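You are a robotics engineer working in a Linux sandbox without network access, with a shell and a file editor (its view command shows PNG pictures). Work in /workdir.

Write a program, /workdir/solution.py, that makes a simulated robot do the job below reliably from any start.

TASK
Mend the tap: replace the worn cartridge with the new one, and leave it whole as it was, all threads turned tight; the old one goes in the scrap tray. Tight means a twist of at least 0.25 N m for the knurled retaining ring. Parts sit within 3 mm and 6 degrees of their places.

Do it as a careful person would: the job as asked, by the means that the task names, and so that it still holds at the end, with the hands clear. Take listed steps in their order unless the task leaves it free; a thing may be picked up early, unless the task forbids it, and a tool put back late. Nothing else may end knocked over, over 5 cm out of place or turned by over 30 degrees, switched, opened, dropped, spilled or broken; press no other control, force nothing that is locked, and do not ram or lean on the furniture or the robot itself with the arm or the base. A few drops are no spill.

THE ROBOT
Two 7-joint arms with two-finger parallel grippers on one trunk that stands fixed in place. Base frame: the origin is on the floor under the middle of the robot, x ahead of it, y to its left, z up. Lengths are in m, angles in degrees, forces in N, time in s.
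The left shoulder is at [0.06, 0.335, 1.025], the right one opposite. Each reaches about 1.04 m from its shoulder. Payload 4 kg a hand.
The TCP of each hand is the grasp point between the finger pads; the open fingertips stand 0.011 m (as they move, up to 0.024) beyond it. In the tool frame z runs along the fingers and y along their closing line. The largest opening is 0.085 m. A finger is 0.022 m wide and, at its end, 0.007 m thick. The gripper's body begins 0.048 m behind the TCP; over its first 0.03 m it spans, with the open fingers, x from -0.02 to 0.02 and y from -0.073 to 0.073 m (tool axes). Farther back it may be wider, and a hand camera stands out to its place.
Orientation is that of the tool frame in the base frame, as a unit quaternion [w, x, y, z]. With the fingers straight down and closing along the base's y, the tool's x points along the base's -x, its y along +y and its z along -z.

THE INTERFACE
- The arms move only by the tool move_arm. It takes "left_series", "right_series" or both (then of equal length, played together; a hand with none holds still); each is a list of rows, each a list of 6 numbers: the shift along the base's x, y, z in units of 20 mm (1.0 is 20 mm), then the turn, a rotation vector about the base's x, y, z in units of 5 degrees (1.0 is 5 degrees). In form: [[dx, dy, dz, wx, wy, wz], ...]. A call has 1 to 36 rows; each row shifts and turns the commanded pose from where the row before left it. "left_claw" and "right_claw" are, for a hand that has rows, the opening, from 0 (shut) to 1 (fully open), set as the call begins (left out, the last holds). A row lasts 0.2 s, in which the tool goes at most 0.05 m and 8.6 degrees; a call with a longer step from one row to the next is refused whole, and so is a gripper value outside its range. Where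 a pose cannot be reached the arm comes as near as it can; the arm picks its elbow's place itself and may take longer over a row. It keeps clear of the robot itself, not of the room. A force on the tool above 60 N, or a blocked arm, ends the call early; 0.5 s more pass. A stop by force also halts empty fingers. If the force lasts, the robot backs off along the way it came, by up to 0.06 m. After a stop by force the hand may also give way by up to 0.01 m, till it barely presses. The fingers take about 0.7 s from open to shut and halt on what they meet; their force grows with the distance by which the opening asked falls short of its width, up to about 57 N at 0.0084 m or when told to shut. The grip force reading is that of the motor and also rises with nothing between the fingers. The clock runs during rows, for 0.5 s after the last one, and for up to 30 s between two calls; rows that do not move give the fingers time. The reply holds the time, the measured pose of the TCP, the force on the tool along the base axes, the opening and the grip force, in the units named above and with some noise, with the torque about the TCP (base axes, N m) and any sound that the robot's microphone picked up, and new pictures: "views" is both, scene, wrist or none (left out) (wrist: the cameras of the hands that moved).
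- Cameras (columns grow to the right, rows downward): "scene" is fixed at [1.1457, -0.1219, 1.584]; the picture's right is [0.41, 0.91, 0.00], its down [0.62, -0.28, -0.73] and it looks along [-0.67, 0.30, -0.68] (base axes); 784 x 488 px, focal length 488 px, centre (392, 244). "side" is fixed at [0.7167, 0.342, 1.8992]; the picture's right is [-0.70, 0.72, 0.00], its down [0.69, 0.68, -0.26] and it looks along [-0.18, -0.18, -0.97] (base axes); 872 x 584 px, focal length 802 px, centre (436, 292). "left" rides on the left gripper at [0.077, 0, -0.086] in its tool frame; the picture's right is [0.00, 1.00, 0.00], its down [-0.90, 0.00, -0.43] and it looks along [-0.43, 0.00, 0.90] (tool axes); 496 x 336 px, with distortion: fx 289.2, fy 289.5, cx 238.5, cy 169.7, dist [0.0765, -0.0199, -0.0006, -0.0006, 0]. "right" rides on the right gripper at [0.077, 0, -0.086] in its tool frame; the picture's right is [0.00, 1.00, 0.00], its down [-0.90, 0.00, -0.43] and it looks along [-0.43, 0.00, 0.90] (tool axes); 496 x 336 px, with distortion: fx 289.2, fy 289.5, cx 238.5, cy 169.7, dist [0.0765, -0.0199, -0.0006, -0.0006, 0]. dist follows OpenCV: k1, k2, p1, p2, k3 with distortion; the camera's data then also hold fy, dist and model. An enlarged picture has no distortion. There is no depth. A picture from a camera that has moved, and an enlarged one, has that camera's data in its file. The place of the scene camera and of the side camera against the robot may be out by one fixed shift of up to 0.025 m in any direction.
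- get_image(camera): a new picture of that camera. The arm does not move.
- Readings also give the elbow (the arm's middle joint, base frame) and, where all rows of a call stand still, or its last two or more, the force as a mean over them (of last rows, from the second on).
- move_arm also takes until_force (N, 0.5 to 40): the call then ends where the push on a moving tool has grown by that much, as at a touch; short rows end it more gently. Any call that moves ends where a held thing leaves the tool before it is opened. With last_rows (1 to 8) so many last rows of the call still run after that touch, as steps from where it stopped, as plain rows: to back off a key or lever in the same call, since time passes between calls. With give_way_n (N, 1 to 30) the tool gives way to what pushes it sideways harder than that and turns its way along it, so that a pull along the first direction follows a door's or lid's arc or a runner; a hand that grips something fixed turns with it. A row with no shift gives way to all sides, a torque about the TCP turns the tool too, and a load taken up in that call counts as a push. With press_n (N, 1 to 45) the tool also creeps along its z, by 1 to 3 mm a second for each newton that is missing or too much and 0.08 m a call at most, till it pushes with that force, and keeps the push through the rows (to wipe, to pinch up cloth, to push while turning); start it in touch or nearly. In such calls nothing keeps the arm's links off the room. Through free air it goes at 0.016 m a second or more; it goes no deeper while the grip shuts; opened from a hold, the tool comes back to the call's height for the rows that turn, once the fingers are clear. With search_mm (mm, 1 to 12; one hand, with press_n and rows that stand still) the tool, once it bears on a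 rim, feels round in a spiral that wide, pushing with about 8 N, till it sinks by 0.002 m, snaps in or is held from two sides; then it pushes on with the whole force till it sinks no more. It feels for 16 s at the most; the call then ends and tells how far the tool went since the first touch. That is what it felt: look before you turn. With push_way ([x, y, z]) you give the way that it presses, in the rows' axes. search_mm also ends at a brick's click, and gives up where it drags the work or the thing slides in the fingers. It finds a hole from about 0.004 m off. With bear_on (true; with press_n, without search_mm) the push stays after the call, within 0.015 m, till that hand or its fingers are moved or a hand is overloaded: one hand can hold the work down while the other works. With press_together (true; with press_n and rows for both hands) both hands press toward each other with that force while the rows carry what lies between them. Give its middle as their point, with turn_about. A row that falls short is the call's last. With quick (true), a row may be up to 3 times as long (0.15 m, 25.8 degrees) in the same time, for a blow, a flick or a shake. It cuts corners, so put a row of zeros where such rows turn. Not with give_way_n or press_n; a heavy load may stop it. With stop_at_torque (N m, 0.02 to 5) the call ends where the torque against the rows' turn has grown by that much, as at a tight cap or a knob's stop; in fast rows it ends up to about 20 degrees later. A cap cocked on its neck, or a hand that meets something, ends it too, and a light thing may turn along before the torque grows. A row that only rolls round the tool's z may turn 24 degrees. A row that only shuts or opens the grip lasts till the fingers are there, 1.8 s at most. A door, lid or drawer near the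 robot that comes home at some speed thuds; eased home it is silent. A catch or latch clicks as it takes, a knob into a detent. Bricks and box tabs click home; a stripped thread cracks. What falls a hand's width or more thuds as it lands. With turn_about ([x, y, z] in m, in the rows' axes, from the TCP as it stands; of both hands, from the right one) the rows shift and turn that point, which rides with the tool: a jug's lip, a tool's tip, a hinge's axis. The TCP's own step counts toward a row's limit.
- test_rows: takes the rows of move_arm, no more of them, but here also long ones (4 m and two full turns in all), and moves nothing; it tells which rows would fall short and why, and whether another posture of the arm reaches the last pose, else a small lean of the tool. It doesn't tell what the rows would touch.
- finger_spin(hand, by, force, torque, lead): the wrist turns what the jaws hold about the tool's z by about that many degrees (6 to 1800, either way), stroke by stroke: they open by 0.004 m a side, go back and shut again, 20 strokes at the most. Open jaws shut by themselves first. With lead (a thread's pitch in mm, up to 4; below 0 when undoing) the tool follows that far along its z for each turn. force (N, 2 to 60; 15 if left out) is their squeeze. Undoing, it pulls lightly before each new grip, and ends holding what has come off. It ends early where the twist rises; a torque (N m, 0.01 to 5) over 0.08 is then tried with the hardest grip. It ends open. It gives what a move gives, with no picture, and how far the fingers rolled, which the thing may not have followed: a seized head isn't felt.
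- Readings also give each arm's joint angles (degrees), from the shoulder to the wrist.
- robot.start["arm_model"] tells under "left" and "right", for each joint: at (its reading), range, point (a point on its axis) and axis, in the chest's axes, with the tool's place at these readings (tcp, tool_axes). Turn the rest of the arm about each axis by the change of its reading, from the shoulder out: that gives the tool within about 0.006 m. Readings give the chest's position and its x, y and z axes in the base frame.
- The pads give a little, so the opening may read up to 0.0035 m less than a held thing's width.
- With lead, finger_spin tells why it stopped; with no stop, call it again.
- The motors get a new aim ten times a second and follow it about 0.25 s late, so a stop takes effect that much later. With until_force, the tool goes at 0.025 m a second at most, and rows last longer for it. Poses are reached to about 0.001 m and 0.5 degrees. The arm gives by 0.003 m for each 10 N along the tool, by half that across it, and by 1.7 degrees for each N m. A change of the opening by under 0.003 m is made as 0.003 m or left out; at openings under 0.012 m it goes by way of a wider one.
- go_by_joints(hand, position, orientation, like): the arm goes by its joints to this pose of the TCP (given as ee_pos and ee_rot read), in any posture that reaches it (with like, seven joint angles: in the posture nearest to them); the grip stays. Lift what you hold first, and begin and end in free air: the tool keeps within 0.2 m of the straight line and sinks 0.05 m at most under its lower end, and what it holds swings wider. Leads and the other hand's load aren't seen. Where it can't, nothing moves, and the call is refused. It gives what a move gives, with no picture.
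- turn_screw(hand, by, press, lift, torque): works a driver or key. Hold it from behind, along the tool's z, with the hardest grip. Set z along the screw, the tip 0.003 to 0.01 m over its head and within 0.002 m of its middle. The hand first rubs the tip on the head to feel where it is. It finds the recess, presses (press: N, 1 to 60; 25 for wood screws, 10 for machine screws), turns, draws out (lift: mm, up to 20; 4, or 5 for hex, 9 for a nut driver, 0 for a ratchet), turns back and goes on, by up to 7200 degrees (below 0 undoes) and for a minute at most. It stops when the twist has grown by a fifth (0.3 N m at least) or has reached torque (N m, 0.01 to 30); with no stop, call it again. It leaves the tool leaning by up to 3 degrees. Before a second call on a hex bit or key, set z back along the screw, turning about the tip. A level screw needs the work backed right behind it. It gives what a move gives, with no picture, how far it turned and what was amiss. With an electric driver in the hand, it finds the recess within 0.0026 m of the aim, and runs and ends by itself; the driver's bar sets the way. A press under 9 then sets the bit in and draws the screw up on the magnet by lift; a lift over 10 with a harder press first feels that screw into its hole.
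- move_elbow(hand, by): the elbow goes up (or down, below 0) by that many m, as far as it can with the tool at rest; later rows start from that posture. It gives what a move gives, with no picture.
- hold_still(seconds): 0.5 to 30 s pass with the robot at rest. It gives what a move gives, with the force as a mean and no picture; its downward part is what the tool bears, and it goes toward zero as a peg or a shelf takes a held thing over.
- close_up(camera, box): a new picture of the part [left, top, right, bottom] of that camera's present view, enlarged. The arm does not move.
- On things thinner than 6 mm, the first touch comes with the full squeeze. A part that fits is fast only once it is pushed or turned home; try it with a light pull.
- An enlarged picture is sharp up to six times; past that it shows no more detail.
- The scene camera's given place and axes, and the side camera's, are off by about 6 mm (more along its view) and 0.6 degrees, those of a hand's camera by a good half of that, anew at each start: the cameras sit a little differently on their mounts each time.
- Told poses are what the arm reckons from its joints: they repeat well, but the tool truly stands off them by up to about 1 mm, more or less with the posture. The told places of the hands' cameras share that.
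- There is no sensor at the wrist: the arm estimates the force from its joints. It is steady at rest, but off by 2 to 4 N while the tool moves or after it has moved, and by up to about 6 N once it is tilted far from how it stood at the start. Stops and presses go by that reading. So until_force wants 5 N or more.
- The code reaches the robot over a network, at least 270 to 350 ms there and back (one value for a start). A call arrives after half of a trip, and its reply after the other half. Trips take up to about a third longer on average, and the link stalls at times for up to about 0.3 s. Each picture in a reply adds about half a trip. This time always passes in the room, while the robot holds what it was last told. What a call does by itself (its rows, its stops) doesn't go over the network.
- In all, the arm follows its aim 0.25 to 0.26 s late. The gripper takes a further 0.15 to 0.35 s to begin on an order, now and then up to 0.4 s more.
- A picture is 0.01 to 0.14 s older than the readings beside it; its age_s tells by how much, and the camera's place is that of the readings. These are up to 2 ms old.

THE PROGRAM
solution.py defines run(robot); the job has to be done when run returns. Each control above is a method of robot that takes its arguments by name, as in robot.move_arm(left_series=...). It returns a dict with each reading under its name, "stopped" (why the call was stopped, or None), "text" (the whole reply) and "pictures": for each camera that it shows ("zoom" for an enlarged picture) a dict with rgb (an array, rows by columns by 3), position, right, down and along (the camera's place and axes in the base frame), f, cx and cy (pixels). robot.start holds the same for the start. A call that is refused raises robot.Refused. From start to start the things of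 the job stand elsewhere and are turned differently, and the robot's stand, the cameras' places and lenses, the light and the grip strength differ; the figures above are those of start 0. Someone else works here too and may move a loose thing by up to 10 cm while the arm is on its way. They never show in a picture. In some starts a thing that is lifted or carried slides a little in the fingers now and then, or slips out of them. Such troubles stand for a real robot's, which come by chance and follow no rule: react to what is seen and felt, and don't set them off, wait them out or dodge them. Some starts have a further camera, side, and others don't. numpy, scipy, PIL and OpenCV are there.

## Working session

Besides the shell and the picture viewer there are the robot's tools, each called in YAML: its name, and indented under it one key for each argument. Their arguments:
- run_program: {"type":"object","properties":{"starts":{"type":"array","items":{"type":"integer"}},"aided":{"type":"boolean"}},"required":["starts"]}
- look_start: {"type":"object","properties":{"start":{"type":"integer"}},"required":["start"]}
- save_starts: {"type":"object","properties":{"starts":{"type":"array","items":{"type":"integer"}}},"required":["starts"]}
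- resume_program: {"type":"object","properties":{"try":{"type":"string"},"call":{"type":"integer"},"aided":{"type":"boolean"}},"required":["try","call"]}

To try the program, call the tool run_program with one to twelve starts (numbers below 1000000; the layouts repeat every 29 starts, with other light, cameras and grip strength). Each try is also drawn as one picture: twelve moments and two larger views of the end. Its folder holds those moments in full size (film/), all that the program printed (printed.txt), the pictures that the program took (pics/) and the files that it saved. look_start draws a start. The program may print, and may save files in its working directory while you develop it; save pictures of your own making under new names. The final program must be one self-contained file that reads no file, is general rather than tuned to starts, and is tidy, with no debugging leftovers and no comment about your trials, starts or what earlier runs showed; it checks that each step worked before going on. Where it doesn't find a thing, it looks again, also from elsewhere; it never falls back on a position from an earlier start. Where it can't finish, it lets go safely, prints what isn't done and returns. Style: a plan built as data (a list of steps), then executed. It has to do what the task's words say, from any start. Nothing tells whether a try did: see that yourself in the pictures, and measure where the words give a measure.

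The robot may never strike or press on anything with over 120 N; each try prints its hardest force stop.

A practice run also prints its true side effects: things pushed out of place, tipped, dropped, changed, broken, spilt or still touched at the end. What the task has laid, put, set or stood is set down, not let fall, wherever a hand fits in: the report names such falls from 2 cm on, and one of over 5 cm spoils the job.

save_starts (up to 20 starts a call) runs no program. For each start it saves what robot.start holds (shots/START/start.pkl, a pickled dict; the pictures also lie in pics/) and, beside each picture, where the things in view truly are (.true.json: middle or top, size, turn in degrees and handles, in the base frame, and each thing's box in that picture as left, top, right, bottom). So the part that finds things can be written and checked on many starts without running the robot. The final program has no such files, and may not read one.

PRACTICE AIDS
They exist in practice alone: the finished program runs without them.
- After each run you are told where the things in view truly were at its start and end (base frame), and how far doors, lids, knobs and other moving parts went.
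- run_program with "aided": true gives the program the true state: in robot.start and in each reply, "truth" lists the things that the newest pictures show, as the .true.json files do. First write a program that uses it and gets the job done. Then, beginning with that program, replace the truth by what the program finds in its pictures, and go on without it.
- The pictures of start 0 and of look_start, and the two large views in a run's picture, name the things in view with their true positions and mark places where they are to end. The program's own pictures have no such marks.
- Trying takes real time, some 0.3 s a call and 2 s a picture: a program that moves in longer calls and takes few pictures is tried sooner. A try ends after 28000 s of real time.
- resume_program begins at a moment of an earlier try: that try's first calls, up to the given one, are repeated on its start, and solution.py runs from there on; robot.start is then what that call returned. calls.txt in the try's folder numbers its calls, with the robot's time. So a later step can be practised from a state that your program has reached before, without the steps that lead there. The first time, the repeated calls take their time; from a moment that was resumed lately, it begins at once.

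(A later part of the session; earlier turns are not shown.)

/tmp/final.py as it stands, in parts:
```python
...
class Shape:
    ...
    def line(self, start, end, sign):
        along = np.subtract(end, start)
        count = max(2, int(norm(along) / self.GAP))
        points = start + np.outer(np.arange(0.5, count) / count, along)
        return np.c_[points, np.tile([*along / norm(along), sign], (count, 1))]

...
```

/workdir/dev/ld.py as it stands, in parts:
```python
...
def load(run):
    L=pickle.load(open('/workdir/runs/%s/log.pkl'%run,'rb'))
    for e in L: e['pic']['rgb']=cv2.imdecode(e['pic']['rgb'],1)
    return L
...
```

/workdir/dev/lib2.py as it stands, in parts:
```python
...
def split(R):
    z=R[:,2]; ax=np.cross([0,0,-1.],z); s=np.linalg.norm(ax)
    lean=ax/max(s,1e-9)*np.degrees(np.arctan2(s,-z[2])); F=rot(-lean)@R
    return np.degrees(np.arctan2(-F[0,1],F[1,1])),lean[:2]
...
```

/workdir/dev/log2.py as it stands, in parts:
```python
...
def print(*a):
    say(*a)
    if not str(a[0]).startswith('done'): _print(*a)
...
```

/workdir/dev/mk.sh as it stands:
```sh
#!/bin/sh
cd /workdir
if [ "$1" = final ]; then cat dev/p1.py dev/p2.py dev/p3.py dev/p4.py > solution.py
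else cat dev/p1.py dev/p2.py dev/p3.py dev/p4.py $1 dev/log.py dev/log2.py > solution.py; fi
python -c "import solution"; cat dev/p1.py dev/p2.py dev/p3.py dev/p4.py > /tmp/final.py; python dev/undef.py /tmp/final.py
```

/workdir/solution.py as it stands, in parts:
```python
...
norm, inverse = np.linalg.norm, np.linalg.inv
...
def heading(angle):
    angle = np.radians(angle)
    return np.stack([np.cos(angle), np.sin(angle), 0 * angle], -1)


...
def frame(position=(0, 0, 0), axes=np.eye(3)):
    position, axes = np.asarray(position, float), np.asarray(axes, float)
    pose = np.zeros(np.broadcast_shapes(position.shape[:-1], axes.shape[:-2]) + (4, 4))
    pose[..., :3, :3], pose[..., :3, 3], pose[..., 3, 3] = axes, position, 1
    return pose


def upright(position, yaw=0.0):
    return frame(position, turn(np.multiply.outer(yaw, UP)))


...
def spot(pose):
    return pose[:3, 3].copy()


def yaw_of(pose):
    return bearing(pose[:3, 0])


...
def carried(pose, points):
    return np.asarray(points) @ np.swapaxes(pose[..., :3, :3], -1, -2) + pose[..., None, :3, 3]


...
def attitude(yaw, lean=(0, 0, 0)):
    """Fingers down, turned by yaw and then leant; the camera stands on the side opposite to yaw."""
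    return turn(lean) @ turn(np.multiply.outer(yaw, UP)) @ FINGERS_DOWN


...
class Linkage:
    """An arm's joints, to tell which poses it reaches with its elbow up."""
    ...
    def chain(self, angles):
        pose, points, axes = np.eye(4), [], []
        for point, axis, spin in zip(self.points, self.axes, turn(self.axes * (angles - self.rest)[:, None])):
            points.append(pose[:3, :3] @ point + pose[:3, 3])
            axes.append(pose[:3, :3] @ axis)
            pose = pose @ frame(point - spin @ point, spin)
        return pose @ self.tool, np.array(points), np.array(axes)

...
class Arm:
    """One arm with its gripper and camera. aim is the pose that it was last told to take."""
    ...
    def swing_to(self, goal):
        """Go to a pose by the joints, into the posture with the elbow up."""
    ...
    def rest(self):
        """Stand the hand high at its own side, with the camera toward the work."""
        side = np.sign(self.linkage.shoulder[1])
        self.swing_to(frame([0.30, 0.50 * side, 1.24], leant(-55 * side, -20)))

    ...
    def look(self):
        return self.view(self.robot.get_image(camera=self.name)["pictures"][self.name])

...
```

View /tmp/v/m.png

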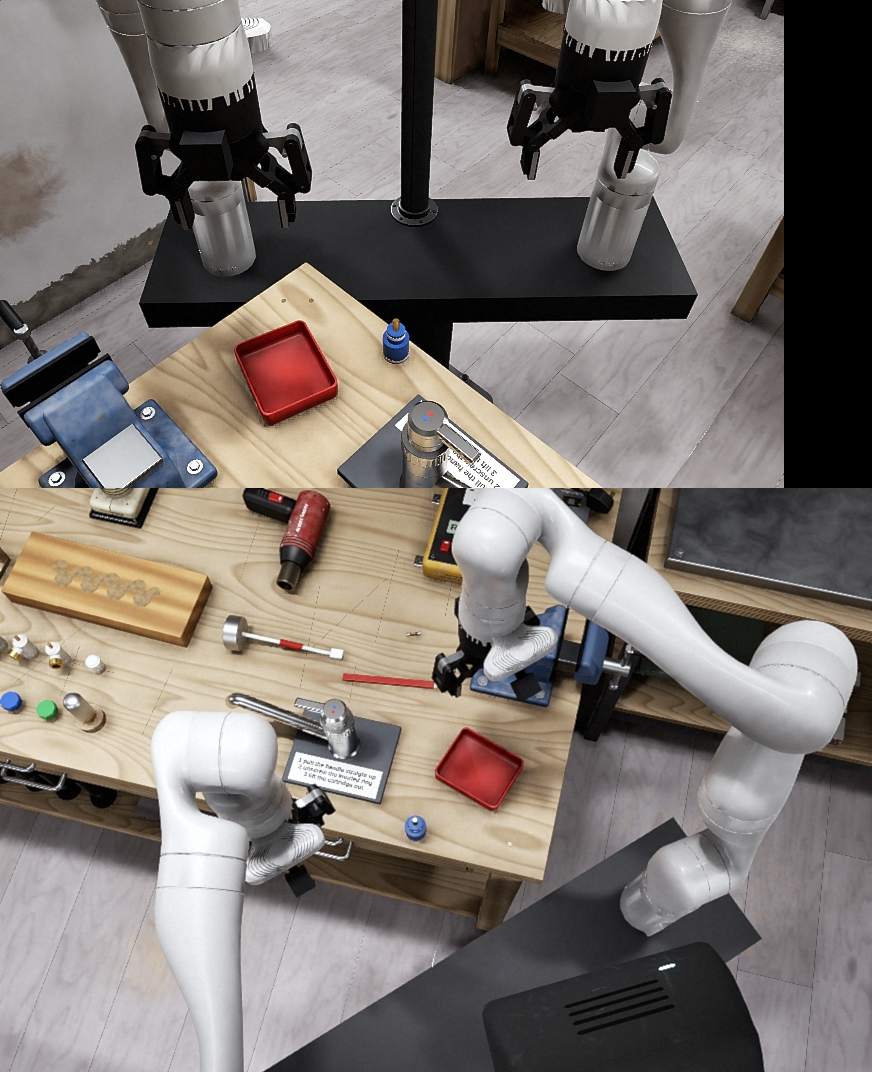

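```bash
cd /workdir; python - <<'E'
import cv2, numpy as np, json, glob, os
# rank pictures by whether they show the point (u -0.22, v -0.43, z 1.25) of the tap frame
res=[]
for s in range(20):
    T=None
    for n in ('scene','side','left','right'):
        f=f'shots/{s}/pics/000_{n}.true.json'
        if os.path.exists(f):
            for t in json.load(open(f))['things']:
                if t['name']=='knurled retaining ring': T=t
    if T is None: continue
    yaw=np.radians(T['yaw']+180); c=np.array(T['centre'])
    P=c+np.array([np.cos(yaw)*-0.22-np.sin(yaw)*-0.43, np.sin(yaw)*-0.22+np.cos(yaw)*-0.43,0]); P[2]=1.25
    for n in ('scene','side','left','right'):
        f=f'shots/{s}/pics/000_{n}.json'
        if not os.path.exists(f): continue
        d=json.load(open(f)); q=P-np.array(d['position']); z=q@d['along']
        if z<=0.05: continue
        x=d['f']*(q@d['right'])/z+d['cx']; y=d['f']*(q@d['down'])/z+d['cy']
        print(s,n,round(z,2),int(x),int(y),'IN' if 0<x<2*d['cx'] and 0<y<2*d['cy'] else '', T['yaw'])
E
```

```text
0 scene 0.47 911 258  -45.0
0 side 0.54 242 1006  -45.0
0 left 0.36 290 712  -45.0
0 right 0.28 766 784  -45.0
1 scene 0.46 -348 216  -90.0
1 side 0.72 323 -288  -90.0
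1 left 0.41 72 629  -90.0
1 right 0.26 254 770  -90.0
2 scene 0.31 651 744  -135.0
2 side 0.9 12 447 IN -135.0
2 left 0.13 -1026 790  -135.0
2 right 0.24 -52 596  -135.0
3 scene 0.29 941 387  -135.0
3 side 0.87 10 344 IN -135.0
3 left 0.21 -524 782  -135.0
3 right 0.21 -152 779  -135.0
4 scene 0.23 822 474  -135.0
4 side 0.46 -25 1064  -135.0
4 left 0.21 -517 776  -135.0
4 right 0.21 -139 779  -135.0
5 scene 0.64 578 440 IN -90.0
5 side 0.5 -181 759  -90.0
5 left 0.31 -91 724  -90.0
5 right 0.29 217 776  -90.0
6 scene 0.42 991 229  -90.0
6 side 0.64 -120 -93  -90.0
6 left 0.3 -62 783  -90.0
6 right 0.37 276 657  -90.0
7 scene 0.22 864 509  -135.0
7 side 0.57 -124 358  -135.0
7 left 0.3 -278 589  -135.0
7 right 0.21 -72 772  -135.0
8 scene 0.31 232 844  -90.0
8 side 0.67 334 -364  -90.0
8 left 0.4 64 648  -90.0
8 right 0.25 252 777  -90.0
9 scene 0.38 911 341  -90.0
9 side 0.51 -185 894  -90.0
9 left 0.3 -206 783  -90.0
9 right 0.33 191 775  -90.0
10 scene 0.64 886 148  -90.0
10 side 0.51 300 1102  -90.0
10 left 0.25 -214 775  -90.0
10 right 0.29 223 774  -90.0
11 scene 0.81 814 212  -90.0
11 side 0.75 825 -121  -90.0
11 left 0.4 43 673  -90.0
11 right 0.32 290 776  -90.0
12 scene 0.75 814 108  -45.0
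12 side 0.54 710 798  -45.0
12 left 0.31 332 775  -45.0
12 right 0.28 727 776  -45.0
13 scene 0.63 847 177  -90.0
13 side 0.78 167 -189  -90.0
13 left 0.28 -170 782  -90.0
13 right 0.32 192 772  -90.0
14 scene 0.6 949 176  -135.0
14 side 0.54 -276 318  -135.0
14 left 0.17 -722 790  -135.0
14 right 0.16 -241 773  -135.0
15 scene 0.45 -304 437  -90.0
15 side 0.81 492 -266  -90.0
15 left 0.4 84 678  -90.0
15 right 0.3 336 774  -90.0
16 scene 0.77 -40 21  -135.0
16 side 0.71 247 -248  -135.0
16 left 0.26 -372 688  -135.0
16 right 0.2 -84 777  -135.0
17 scene 0.34 754 708  -90.0
17 side 1.03 846 121 IN -90.0
17 left 0.32 -6 775  -90.0
17 right 0.32 219 776  -90.0
18 scene 0.34 -408 708  -90.0
18 side 0.83 309 -216  -90.0
18 left 0.27 -119 773  -90.0
18 right 0.26 298 772  -90.0
19 scene 0.44 887 274  -90.0
19 side 0.7 103 -217  -90.0
19 left 0.27 -151 786  -90.0
19 right 0.31 263 778  -90.0
```

```bash
cd /workdir; python - <<'E'
import cv2, numpy as np
L=[(2,'side',12,447),(3,'side',10,344),(5,'scene',578,440),(17,'side',846,121)]
ims=[]
for s,n,x,y in L:
    im=cv2.imread(f'shots/{s}/pics/000_{n}.png'); cv2.circle(im,(x,y),8,(0,0,255),2)
    ims.append(cv2.resize(im,(700,460)))
cv2.imwrite('/tmp/v/m.png',np.vstack([np.hstack(ims[:2]),np.hstack(ims[2:])]))
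E
```

```text
(no output)
```

View /tmp/v/m.png

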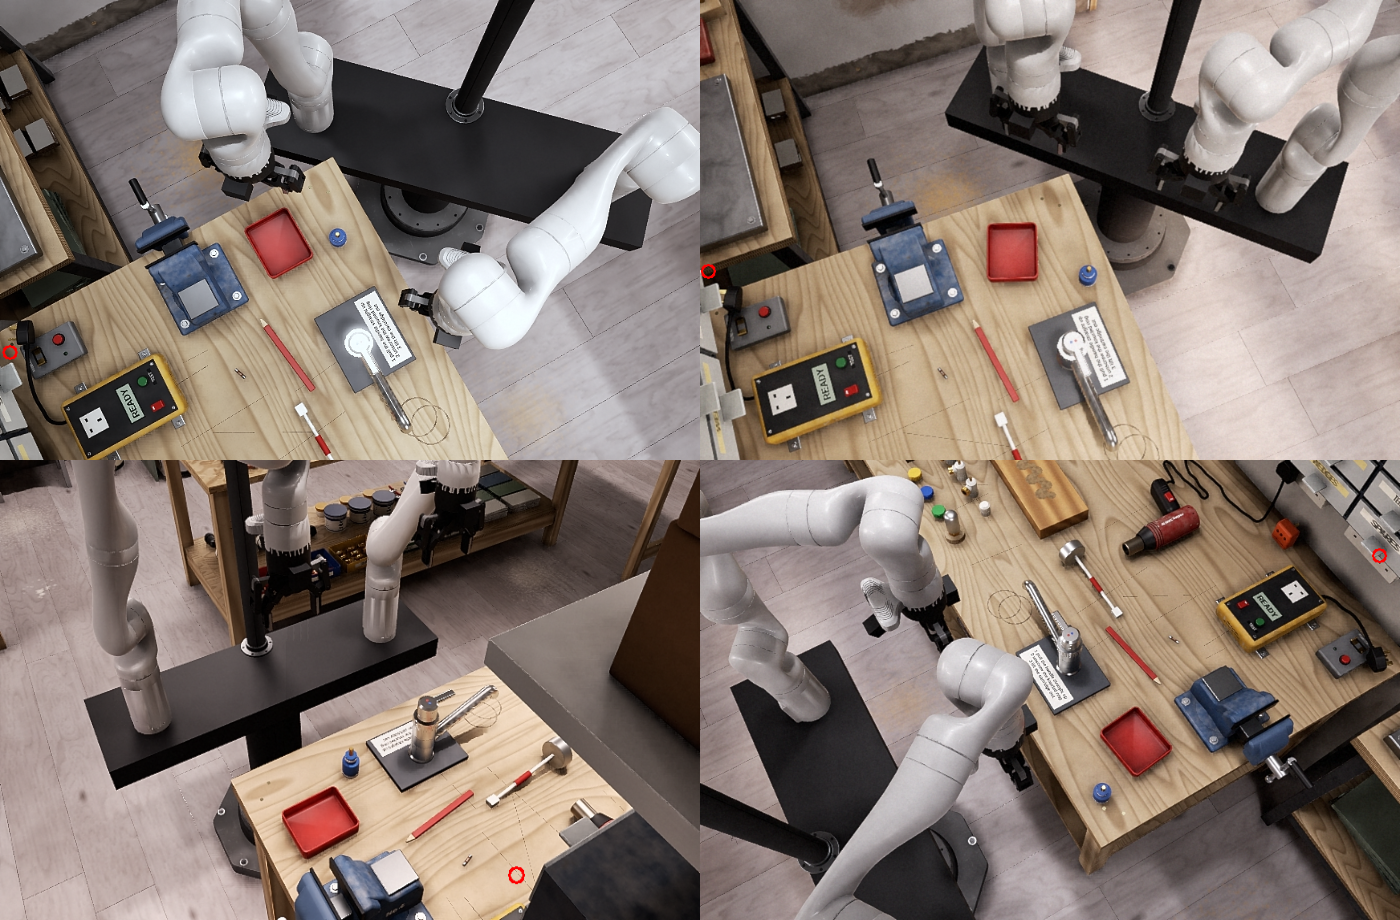

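```bash
cd /workdir; cat dev/x1.py | head -30; cat dev/p1.py | sed -n 1,126p
```

```text
def run(robot):
    arms={h:Arm(robot,h) for h in('left','right')}
    T=_TRUE; t=T['knurled retaining ring']; tap=np.array([*t['centre'][:2],0.85]); U=t['yaw']+180
    a=min(arms.values(),key=lambda a:norm(a.linkage.shoulder-tap))
    for b in arms.values():
        s=np.sign(b.linkage.shoulder[1]); b.swing_to(frame([0.30,s*0.50,1.24],attitude(-s*55,20*heading(-s*55-90))))
    def mid(p): return a.linkage.azimuth(p)+180
    def P(p,z,yaw,L=0): return frame([p[0],p[1],z],attitude(yaw,L*heading(yaw-90)))
    def tour(tag,p,z,half,zs=0.085):
        _TAG[0]=tag; c=np.array([p[0],p[1],z])
        for tw,L,dz in((-120,0,zs),(-45,15,zs),(45,-10,zs+.03),(120,0,zs)):
            g=P(p,z,mid(c)+tw,L); g=g@frame([0,0,-dz]); g=raised(g,max(0,1.045-g[2,3]) if norm(c[:2]-tap[:2])<0.05 else 0)
            if a.linkage.posture(g) is None: continue
            a.move(g); v=a.look(); a.enlarge(v,c,half)
    m=mid(tap)
    a.swing_to(P(tap,1.12,m-110)); tour('whole',tap,0.99,0.05)
    tap=np.array([*T['knurled retaining ring']['centre'][:2],0.85])
    hp=tap+0.30*heading(U)+0.03*heading(U+90); rp=tap+0.16*heading(U)+0.085*heading(U+90)
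    rp=tap+0.27*heading(U)-0.05*heading(U+90)
    hy=U+180-11.25
    a.move(P(tap,1.06,hy),0.062); a.move(P(tap,1.0,hy),within=0.0005); a.grip(0); _TAG[0]='held handle'
    a.shift(0.05,rows=20); v=a.look(); a.enlarge(v,spot(a.pose),0.04)
    a.move(P(hp,1.06,hy)); a.move(P(hp,0.89,hy)); a.feel_down(0.03); a.grip(0.062); a.move(P(hp,0.97,hy),0.085)
    tour('handle',hp,0.875,0.045,0.12)
    a.move(P(hp,1.06,m)); tour('ring on',tap,0.975,0.035,0.07)
    _TAG[0]='undo'
    a.move(P(tap,1.04,m-100),0.065)
    for i in range(9):
        a.move(P(tap,0.975+i*0.0015*200/360,m-100),0.065,within=0.0005); a.grip(0); z=a.pose[2,3]
"""Mend the tap: strip it, scrap the worn cartridge, fit the new one and build it up again.

The arm nearer to the tap does the work, guided by its hand camera. Things are placed by fitting
their known outlines to the edges in its pictures, and every fit or set-down is ended by touch.
Lengths are in m, angles in degrees, and poses are 4 x 4 matrices in the base frame.
"""
import functools
import itertools
import re
from dataclasses import dataclass, replace

import cv2
import numpy as np
from scipy.optimize import least_squares
from scipy.spatial.transform import Rotation


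class Trouble(Exception):
    """A step did not work; it may be tried again."""


class Slip(Trouble):
    """The held part has left the fingers."""


class Shortfall(Trouble):
    """The arm has not got to its pose."""


# ---------------------------------------------------------------- geometry

UP = np.array([0.0, 0.0, 1.0])
FINGERS_DOWN = np.diag([-1.0, 1.0, -1.0])
norm, inverse = np.linalg.norm, np.linalg.inv


def wrap(angle):
    return (angle + 180) % 360 - 180


def heading(angle):
    angle = np.radians(angle)
    return np.stack([np.cos(angle), np.sin(angle), 0 * angle], -1)


def bearing(vector):
    return np.degrees(np.arctan2(vector[..., 1], vector[..., 0]))


def turn(vector):
    return Rotation.from_rotvec(vector, degrees=True).as_matrix()


def turn_between(start, end):
    return Rotation.from_matrix(end @ start.T).as_rotvec(degrees=True)


def frame(position=(0, 0, 0), axes=np.eye(3)):
    position, axes = np.asarray(position, float), np.asarray(axes, float)
    pose = np.zeros(np.broadcast_shapes(position.shape[:-1], axes.shape[:-2]) + (4, 4))
    pose[..., :3, :3], pose[..., :3, 3], pose[..., 3, 3] = axes, position, 1
    return pose


def upright(position, yaw=0.0):
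    return frame(position, turn(np.multiply.outer(yaw, UP)))


def nudged(pose, change):
    """The pose, shifted and turned along its own axes by six numbers."""
    return pose @ frame(change[..., :3], turn(change[..., 3:]))


def shifted(pose, change):
    """The pose, shifted and turned along the base's axes by six numbers."""
    return frame(spot(pose) + change[..., :3], turn(change[..., 3:]) @ pose[:3, :3])


def raised(pose, height):
    return frame(height * UP) @ pose


def spot(pose):
    return pose[:3, 3].copy()


def yaw_of(pose):
    return bearing(pose[:3, 0])


def tilt_of(pose):
    return np.degrees(np.arccos(np.clip(pose[2, 2], -1, 1)))


def is_standing(pose):
    return tilt_of(pose) < 45


def apart(pose, other):
    return norm(spot(pose)[:2] - spot(other)[:2])


def carried(pose, points):
    return np.asarray(points) @ np.swapaxes(pose[..., :3, :3], -1, -2) + pose[..., None, :3, 3]


def point_of(pose, height):
    """The point at a height on a pose's own axis."""
    return spot(pose) + height * pose[:3, 2]


def grid(*ranges):
    return np.stack(np.meshgrid(*ranges, indexing="ij"), -1).reshape(-1, len(ranges)).astype(float)


def span(half, step):
    return np.arange(-round(half / step), round(half / step) + 1) * step


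def widened(box, margin):
    return np.add(box, [-margin, margin, -margin, margin])


def inside(points, box):
    x, y = points[..., 0], points[..., 1]
    return (x > box[0]) & (x < box[1]) & (y > box[2]) & (y < box[3])
```

```bash
cd /workdir; cat > dev/x4.py <<'E'


def run(robot):
    arms={h:Arm(robot,h) for h in('left','right')}
    t=_TRUE['knurled retaining ring']; tap=upright([*t['centre'][:2],0.85],t['yaw']+180)
    print('tap',tap.tolist())
    for b in arms.values(): b.rest()
    a=min(arms.values(),key=lambda a:norm(a.linkage.shoulder-spot(tap)))
    back=yaw_of(tap)-90
    for u,v,z,tw,L,side in((-0.12,-0.08,1.2,70,75,-10),(0.12,-0.08,1.2,70,75,-10),(0.12,-0.08,1.12,-70,75,10),(-0.12,-0.08,1.12,-70,75,10),(0,-0.05,1.3,-70,75,10)):
        p=carried(tap,[[u,v,z-0.85]])[0]
        g=frame(p,attitude(back+180+tw,L*heading(back+side-90)))
        try: a.swing_to(g); a.look()
        except (Trouble,robot.Refused) as e: print('no',e)
E
sh dev/mk.sh dev/x4.py | tail -3; python - <<'E'
import sys; sys.path.insert(0,'/workdir')
import solution as S, numpy as np
print(S.attitude(180+70,75*S.heading(-10-90))[:,2])
E
```

```text
unused globals ['run']
unused methods []
long lines []
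[ 0.95125124 -0.16773126 -0.25881905]
```

run_program:
  starts: [1]
  aided: true

```text
start 1: the program ran to its end; ended at 56 s after 10 calls; force stops 0; side effects: none; picture: runs/039_start1/film.png
truly, at the start (base frame, m): new cartridge middle [0.634, 0.036, 0.885], turned 162.0 degrees; knurled retaining ring middle [0.545, 0.22, 0.962], turned -90.0 degrees; mixer handle middle [0.545, 0.241, 0.991], turned -90.0 degrees; mixer tap scrap top [0.49, -0.005, 0.854], turned 117.0 degrees; scrap tray middle [0.49, -0.005, 0.864], turned 117.0 degrees; mixer tap middle [0.53, 0.271, 0.912], turned -90.0 degrees; vice jaw middle [0.77, -0.121, 0.931], slid to 0.03 (shut 0.0, open 0.06); flat pencil middle [0.681, 0.171, 0.853], turned -82.0 degrees; vice handle middle [0.77, -0.204, 0.925], turned to 1800.0 degrees (shut 0.0, open 3600.0)
truly, at the end (base frame, m): new cartridge middle [0.634, 0.036, 0.885], turned 162.0 degrees; knurled retaining ring middle [0.545, 0.22, 0.962], turned -90.0 degrees; mixer handle middle [0.545, 0.241, 0.991], turned -90.0 degrees; mixer tap scrap top [0.49, -0.005, 0.854], turned 117.0 degrees; mixer tap middle [0.53, 0.271, 0.912], turned -90.0 degrees
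truly, parts that move: vice jaw slides from 0 (shut) to 60 (open) mm: 30 at the start, 30 to 30 on the way, 30 at the end; vice handle turns from 0 (shut) to 3600 (open) degrees: 1800 at the start, 1800 to 1800 on the way, 1800 at the end; handles drawer slides from 0 (shut) to 359 (open) mm: 0 at the start, 0 to 0 on the way, 0 at the end; heat gun switch turns from 0 (shut) to 24 (open) degrees: -0 at the start, -0 to -0 on the way, -0 at the end; appliance tester switch turns from 0 (shut) to 24 (open) degrees: -0 at the start, -0 to -0 on the way, -0 at the end; appliance test button slides from 0 (shut) to 4 (open) mm: -0 at the start, -0 to -0 on the way, -0 at the end
tap [[2.220446049250313e-16, -1.0, 0.0, 0.545], [1.0, 2.220446049250313e-16, 0.0, 0.22], [0.0, 0.0, 1.0, 0.85], [0.0, 0.0, 0.0, 1.0]]
no the pose is out of reach
```

```bash
cd /workdir; ls runs/039_start1/pics; python - <<'E'
import cv2, numpy as np, glob, json
fs=[f for f in sorted(glob.glob('runs/039_start1/pics/*_left.png')) if not f.split('/')[-1].startswith('000')]
ims=[]
for f in fs:
    d=json.load(open(f[:-4]+'.json')); im=cv2.imread(f)
    # render a level view looking along +x
    W,H,F=700,700,380
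    yy,xx=np.mgrid[0:H,0:W]
    ray=np.dstack([np.ones((H,W)),-(xx-W/2)/F,-(yy-H/2)/F])
    c=np.dstack([ray@d['right'],ray@d['down'],ray@d['along']]).reshape(-1,3)
    K=np.array([[d['f'],0,d['cx']],[0,d['fy'],d['cy']],[0,0,1]])
    p=cv2.projectPoints(c,np.zeros(3),np.zeros(3),K,np.array(d['dist']))[0].reshape(H,W,2).astype('f4')
    p[(np.hypot(c[:,0],c[:,1])/c[:,2]).reshape(H,W)>1.15]=-1
    o=cv2.remap(im,p[...,0],p[...,1],cv2.INTER_LINEAR)
    for g in range(0,700,100):
        cv2.line(o,(g,0),(g,8),(0,255,255)); cv2.line(o,(0,g),(8,g),(0,255,255))
    ims.append(o); print(f,d['position'])
cv2.imwrite('/tmp/v/m.png',np.vstack([np.hstack(ims[:2]),np.hstack(ims[2:4])]))
E
```

```text
000_left.json
000_left.png
000_right.json
000_right.png
000_scene.json
000_scene.png
000_side.json
000_side.png
007_left.json
007_left.png
010_left.json
010_left.png
012_left.json
012_left.png
015_left.json
015_left.png
runs/039_start1/pics/007_left.png [0.5598, 0.4288, 1.2335]
runs/039_start1/pics/010_left.png [0.5608, 0.2516, 1.1538]
runs/039_start1/pics/012_left.png [0.56, 0.0121, 1.1535]
runs/039_start1/pics/015_left.png [0.5306, 0.1321, 1.3344]
```

View /tmp/v/m.png

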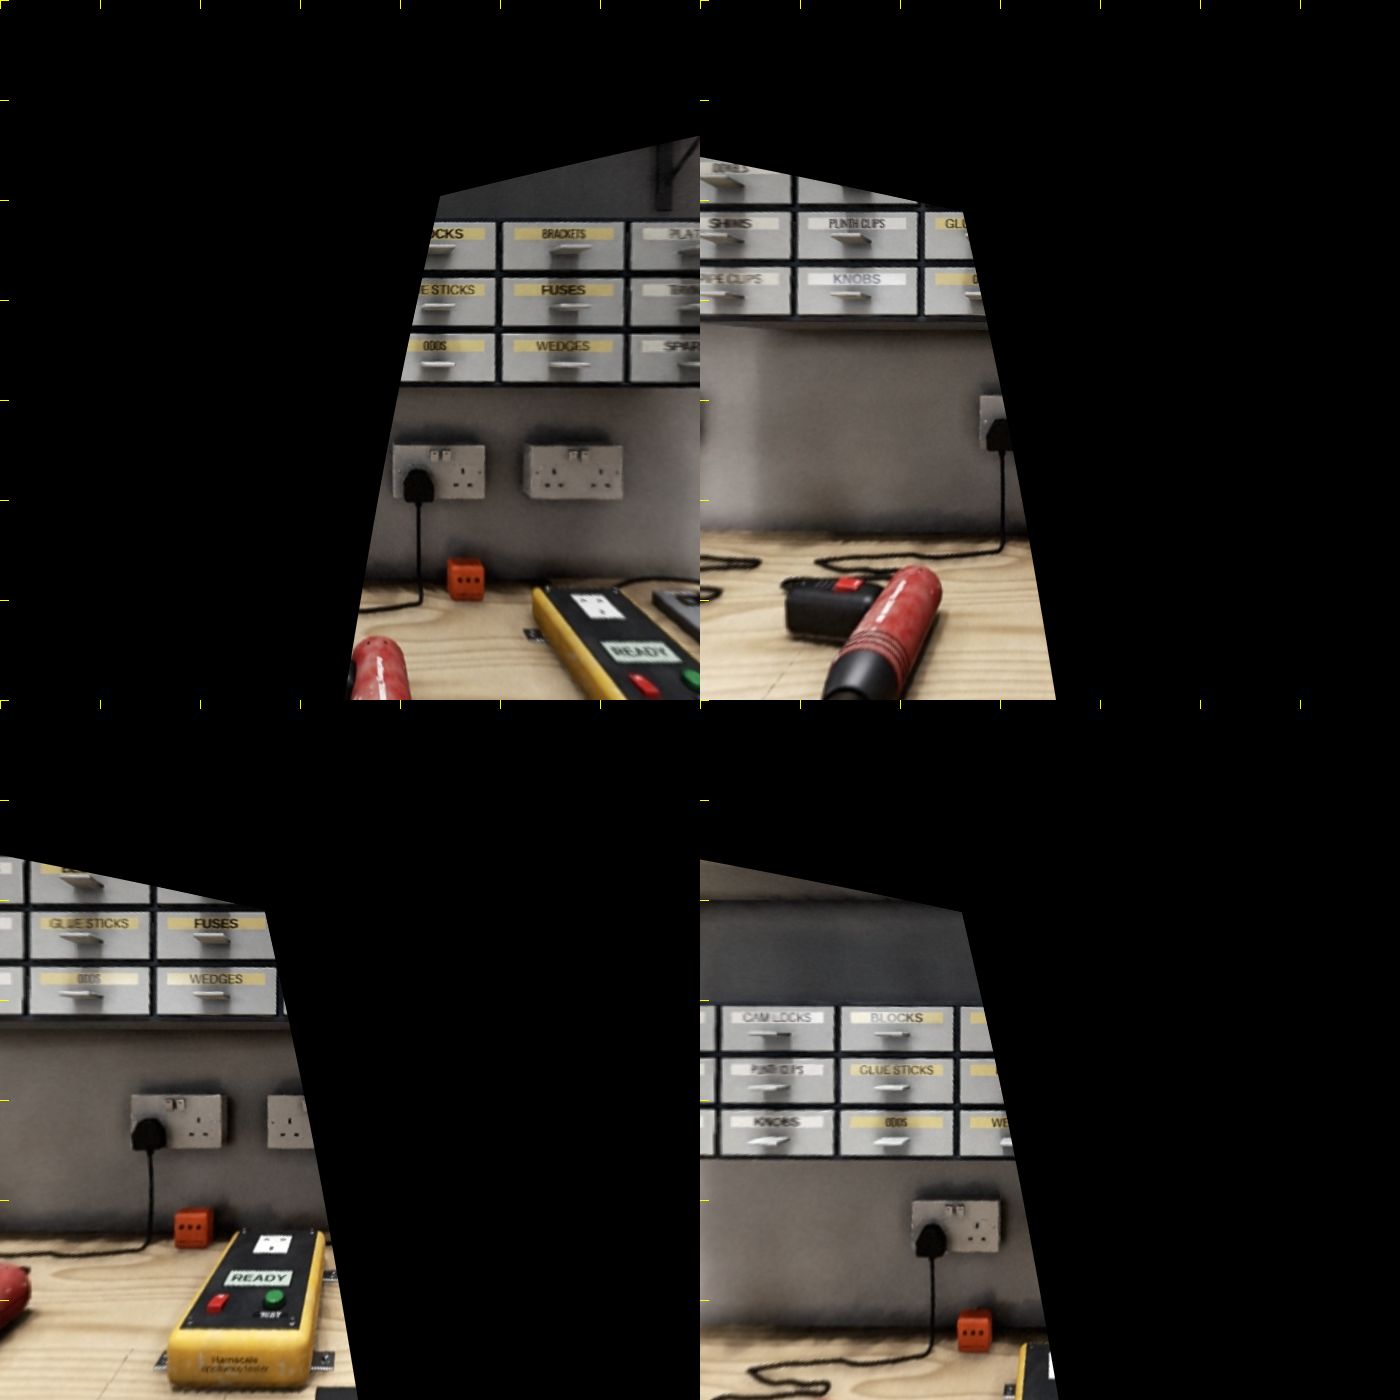

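```bash
cd /workdir; python - <<'E'
import sys,pickle; sys.path.insert(0,'/workdir')
import solution as S, numpy as np, json
st=pickle.load(open('shots/0/start.pkl','rb'))
L=S.Linkage(st,'left'); pose,pts,ax=L.chain(L.rest)
print(np.round(S.carried(S.inverse(pose),pts),3)); print(L.limits)
d=json.load(open('shots/5/pics/000_scene.json')); print(d)
T=[t for t in json.load(open('shots/5/pics/000_scene.true.json'))['things'] if t['name'].startswith('knurled')][0]
tap=S.upright([*T['centre'][:2],0],T['yaw']+180)
r=np.array(d['along'])+np.array(d['right'])*(544-392)/d['f']+np.array(d['down'])*(191-244)/d['f']
for z in (1.55,1.59,1.62,1.65):
    p=np.array(d['position'])+r*(z-d['position'][2])/r[2]; print(z,np.round(S.carried(S.inverse(tap),[p]),3))
E
cat dev/ed.py; cat dev/pl.py; grep -n "def refine" -A42 dev/p2.py
```

```text
[[ 0.293 -0.082  0.304]
 [ 0.294 -0.077  0.175]
 [ 0.297 -0.071 -0.035]
 [ 0.298 -0.078 -0.245]
 [ 0.1   -0.028 -0.288]
 [ 0.     0.    -0.31 ]
 [-0.    -0.    -0.142]]
[[-175.  175.]
 [-126.  126.]
 [-175.  175.]
 [   2.  145.]
 [-175.  175.]
 [-117.  117.]
 [-175.  175.]]
{'position': [1.1675, -0.4177, 1.8376], 'right': [0.4985, 0.8669, 0.0], 'down': [0.6094, -0.3504, -0.7113], 'along': [-0.6166, 0.3546, -0.7029], 'f': 670.4, 'cx': 392.0, 'cy': 244.0, 'age_s': 0.027}
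1.55 [[-0.28  -0.377  1.55 ]]
1.59 [[-0.316 -0.411  1.59 ]]
1.62 [[-0.343 -0.437  1.62 ]]
1.65 [[-0.37  -0.462  1.65 ]]
def edit(path,pairs):
    s=open(path).read()
    for a,b in pairs:
        if isinstance(a,tuple): a=s[s.index(a[0]):s.index(a[1],s.index(a[0]))]
        assert s.count(a)==1,(path,s.count(a),a)
        s=s.replace(a,b)
    open(path,'w').write(s)
"""offline: recovery planning from random fallen poses"""
import sys; sys.path[:0]=['/workdir/dev']
from off import *
import collections
rg=np.random.default_rng(int(sys.argv[1])); N=int(sys.argv[2]); stats=collections.Counter()
J=[]
for run in ('032_start35','032_start38','032_start39','032_start40','032_start42','032_start45','031_start44'):
    st=pickle.load(open(f'/workdir/runs/{run}/states.pkl','rb')); L=rawlog(run)[:1]
    for step,part in (('put_aside handle',HANDLE),('put_aside ring',RING),('scrap worn cartridge',WORN),('set_on new cartridge',NEW)):
        s=next((s for k,s in sorted(st.items()) if s['step']==step),None)
        if s: J.append((run,s,L,part))
def hold(j,part,pose,tool):
    j.held=part; j.in_hand=inverse(tool)@pose; j.arm.reply=dict(j.arm.reply); n=j.arm.name
    j.arm.reply[n+'_ee_pos']=spot(tool); j.arm.reply[n+'_ee_rot']=np.roll(Rotation.from_matrix(tool[:3,:3]).as_quat(),1)
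for i in range(N):
    run,s,L,part=J[rg.integers(len(J))]; j=job_of(s,L); j.fallen=set()
    tilt=rg.choice({HANDLE:[0,90,90,180,180],RING:[0,0,180,180,90]}.get(part,[0,90,90,90]))
    axes=turn(rg.uniform(0,360)*UP)@turn([tilt,0,0])@turn((rg.choice([-11.5,191.5]) if tilt==90 else 0)*UP)
    while True:
        uv=rg.normal([0.05,0,0],[0.07,0.04,0]); p=carried(j.tap,[uv])[0]; pose=frame(p)@part.resting(axes)
        P=carried(pose,part.shape.points); loc=carried(inverse(j.tap),P); onp=inside(loc,PLATE)
        if onp.any():
            if not inside(uv,PLATE): continue
            pose=raised(pose,PLATE_TOP); P=P+PLATE_TOP*UP
        elif j.ground.inland(P).min()<0.005 or (j.ground.room(P)[~j.ground.under_tap[j.ground.cells(P)]]<=0).any(): continue
        if min((distance_to_rod(P,a,b)-r).min() for a,b,r in j.rods(part))>0.001: break
    out=[]; t=time.time()
    for k in range(7):
        j.poses[part]=pose; j.held=None; c=j.choose_grasp(part,pose)
        if c is None:
            push=min(j.shoves(part,pose),key=lambda s:s[0],default=None); push=push and push[1:]
            if push is None: out.append('STUCK'); break
            d=spot(push[1])-spot(push[0]); pose=frame(d*(1-0.01/norm(d)))@pose; m=carried(inverse(j.tap),[part.middle(pose)])[0]; pose=raised(pose,j.bench+PLATE_TOP*inside(m,PLATE)-part.lowest(pose)); out.append('shove(l%.0f %.2f)>%s'%(180-tilt_of(push[0]),j.crowding(push[1][None],part,AXIAL[:1],0)[0],np.round(m[:2]*100).astype(int))); continue
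        tool=grasp_pose(part,pose,*c); out.append('g%d(%.2f)'%(c[1],j.crowding(tool[None],part,AXIAL)[0]))
        if is_standing(pose) or part is WORN or len(sys.argv)>3: break
        hold(j,part,pose,tool)
        try: pl=j.choose_place()
        except Trouble as e: out.append('NOPLACE'); break
        out.append('p%.0f(%.2f)'%(tilt_of(pl),j.crowding(j.tool_for(pl)[None],part,AXIAL+VERTICAL)[0])); pose=part.settled(pl)
    else: out.append('LONG')
    print(run[-2:],part.name[:4],tilt,np.round(uv[:2],2),' '.join(out),'%.0fs'%(time.time()-t),flush=True)
274:def refine(views, shape, start, play, reaches=(0.003, 0.002, 0.001, 0.001), mount_play=None):
275-    """Fit a pose to the edges, and give it with the share of the outline that lies on one.
276-
277-    play says how far the pose may be out, along and about the base's axes. With mount_play the
278-    correction of the camera's mount is fitted too.
279-    """
280-    mount = views[0].mount
281-    values = np.zeros(6) if mount_play is None else np.r_[np.zeros(6), mount / mount_play]
282-
283-    def apply(values):
284-        if mount_play is not None:
285-            mount[:] = values[6:] * mount_play
286-        return shifted(start, values[:6] * play)
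287-
288-    def errors(values):
289-        pose = apply(values)
290-        gaps = np.concatenate([misses(view, pose, found) for view, found in zip(views, edges)])
291-        return np.r_[weights * gaps / np.sqrt(1 + np.abs(gaps) / slack + (gaps / slack) ** 2 / 4), values]
292-
293-    for reach in reaches:
294-        edges = [find_edges(view, shape, apply(values), reach) for view in views]
295-        weights = np.concatenate([found[3] for found in edges]) * 2
296-        slack = max(0.5, reach * views[0].scale(spot(start)) / 2)
297-        values = least_squares(errors, values, max_nfev=8).x
298-    pose = apply(values)
299-    on_edge = np.concatenate([
300-        (found[3] > 0) & (np.abs(misses(view, pose, found)) < 0.6 + view.scale(spot(pose)) / 8000)
301-        for view, found in zip(views, edges)])
302-    return pose, on_edge.sum() / max(len(on_edge), 40)
303-
304-
305-def best_of(views, shape, poses):
306-    """Of poses that lie close together, the one whose outline runs best along the edges, with its score."""
307-    along = shown = 0
308-    for view in views:
309-        points, tangents, _ = seen_outline(view, shape, poses[len(poses) // 2])
310-        pixels, normals = view.normals(carried(poses, points), tangents @ np.swapaxes(poses[:, :3, :3], 1, 2))
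311-        along += (sample(view.grain, pixels) * heading(2 * bearing(normals))[..., :2]).sum((1, 2))
312-        shown += np.maximum(sample(view.clear, pixels).sum(1), 0.8 * len(points))
313-    scores = along / shown
314-    return scores.max(), poses[scores.argmax()]
315-
316-
```

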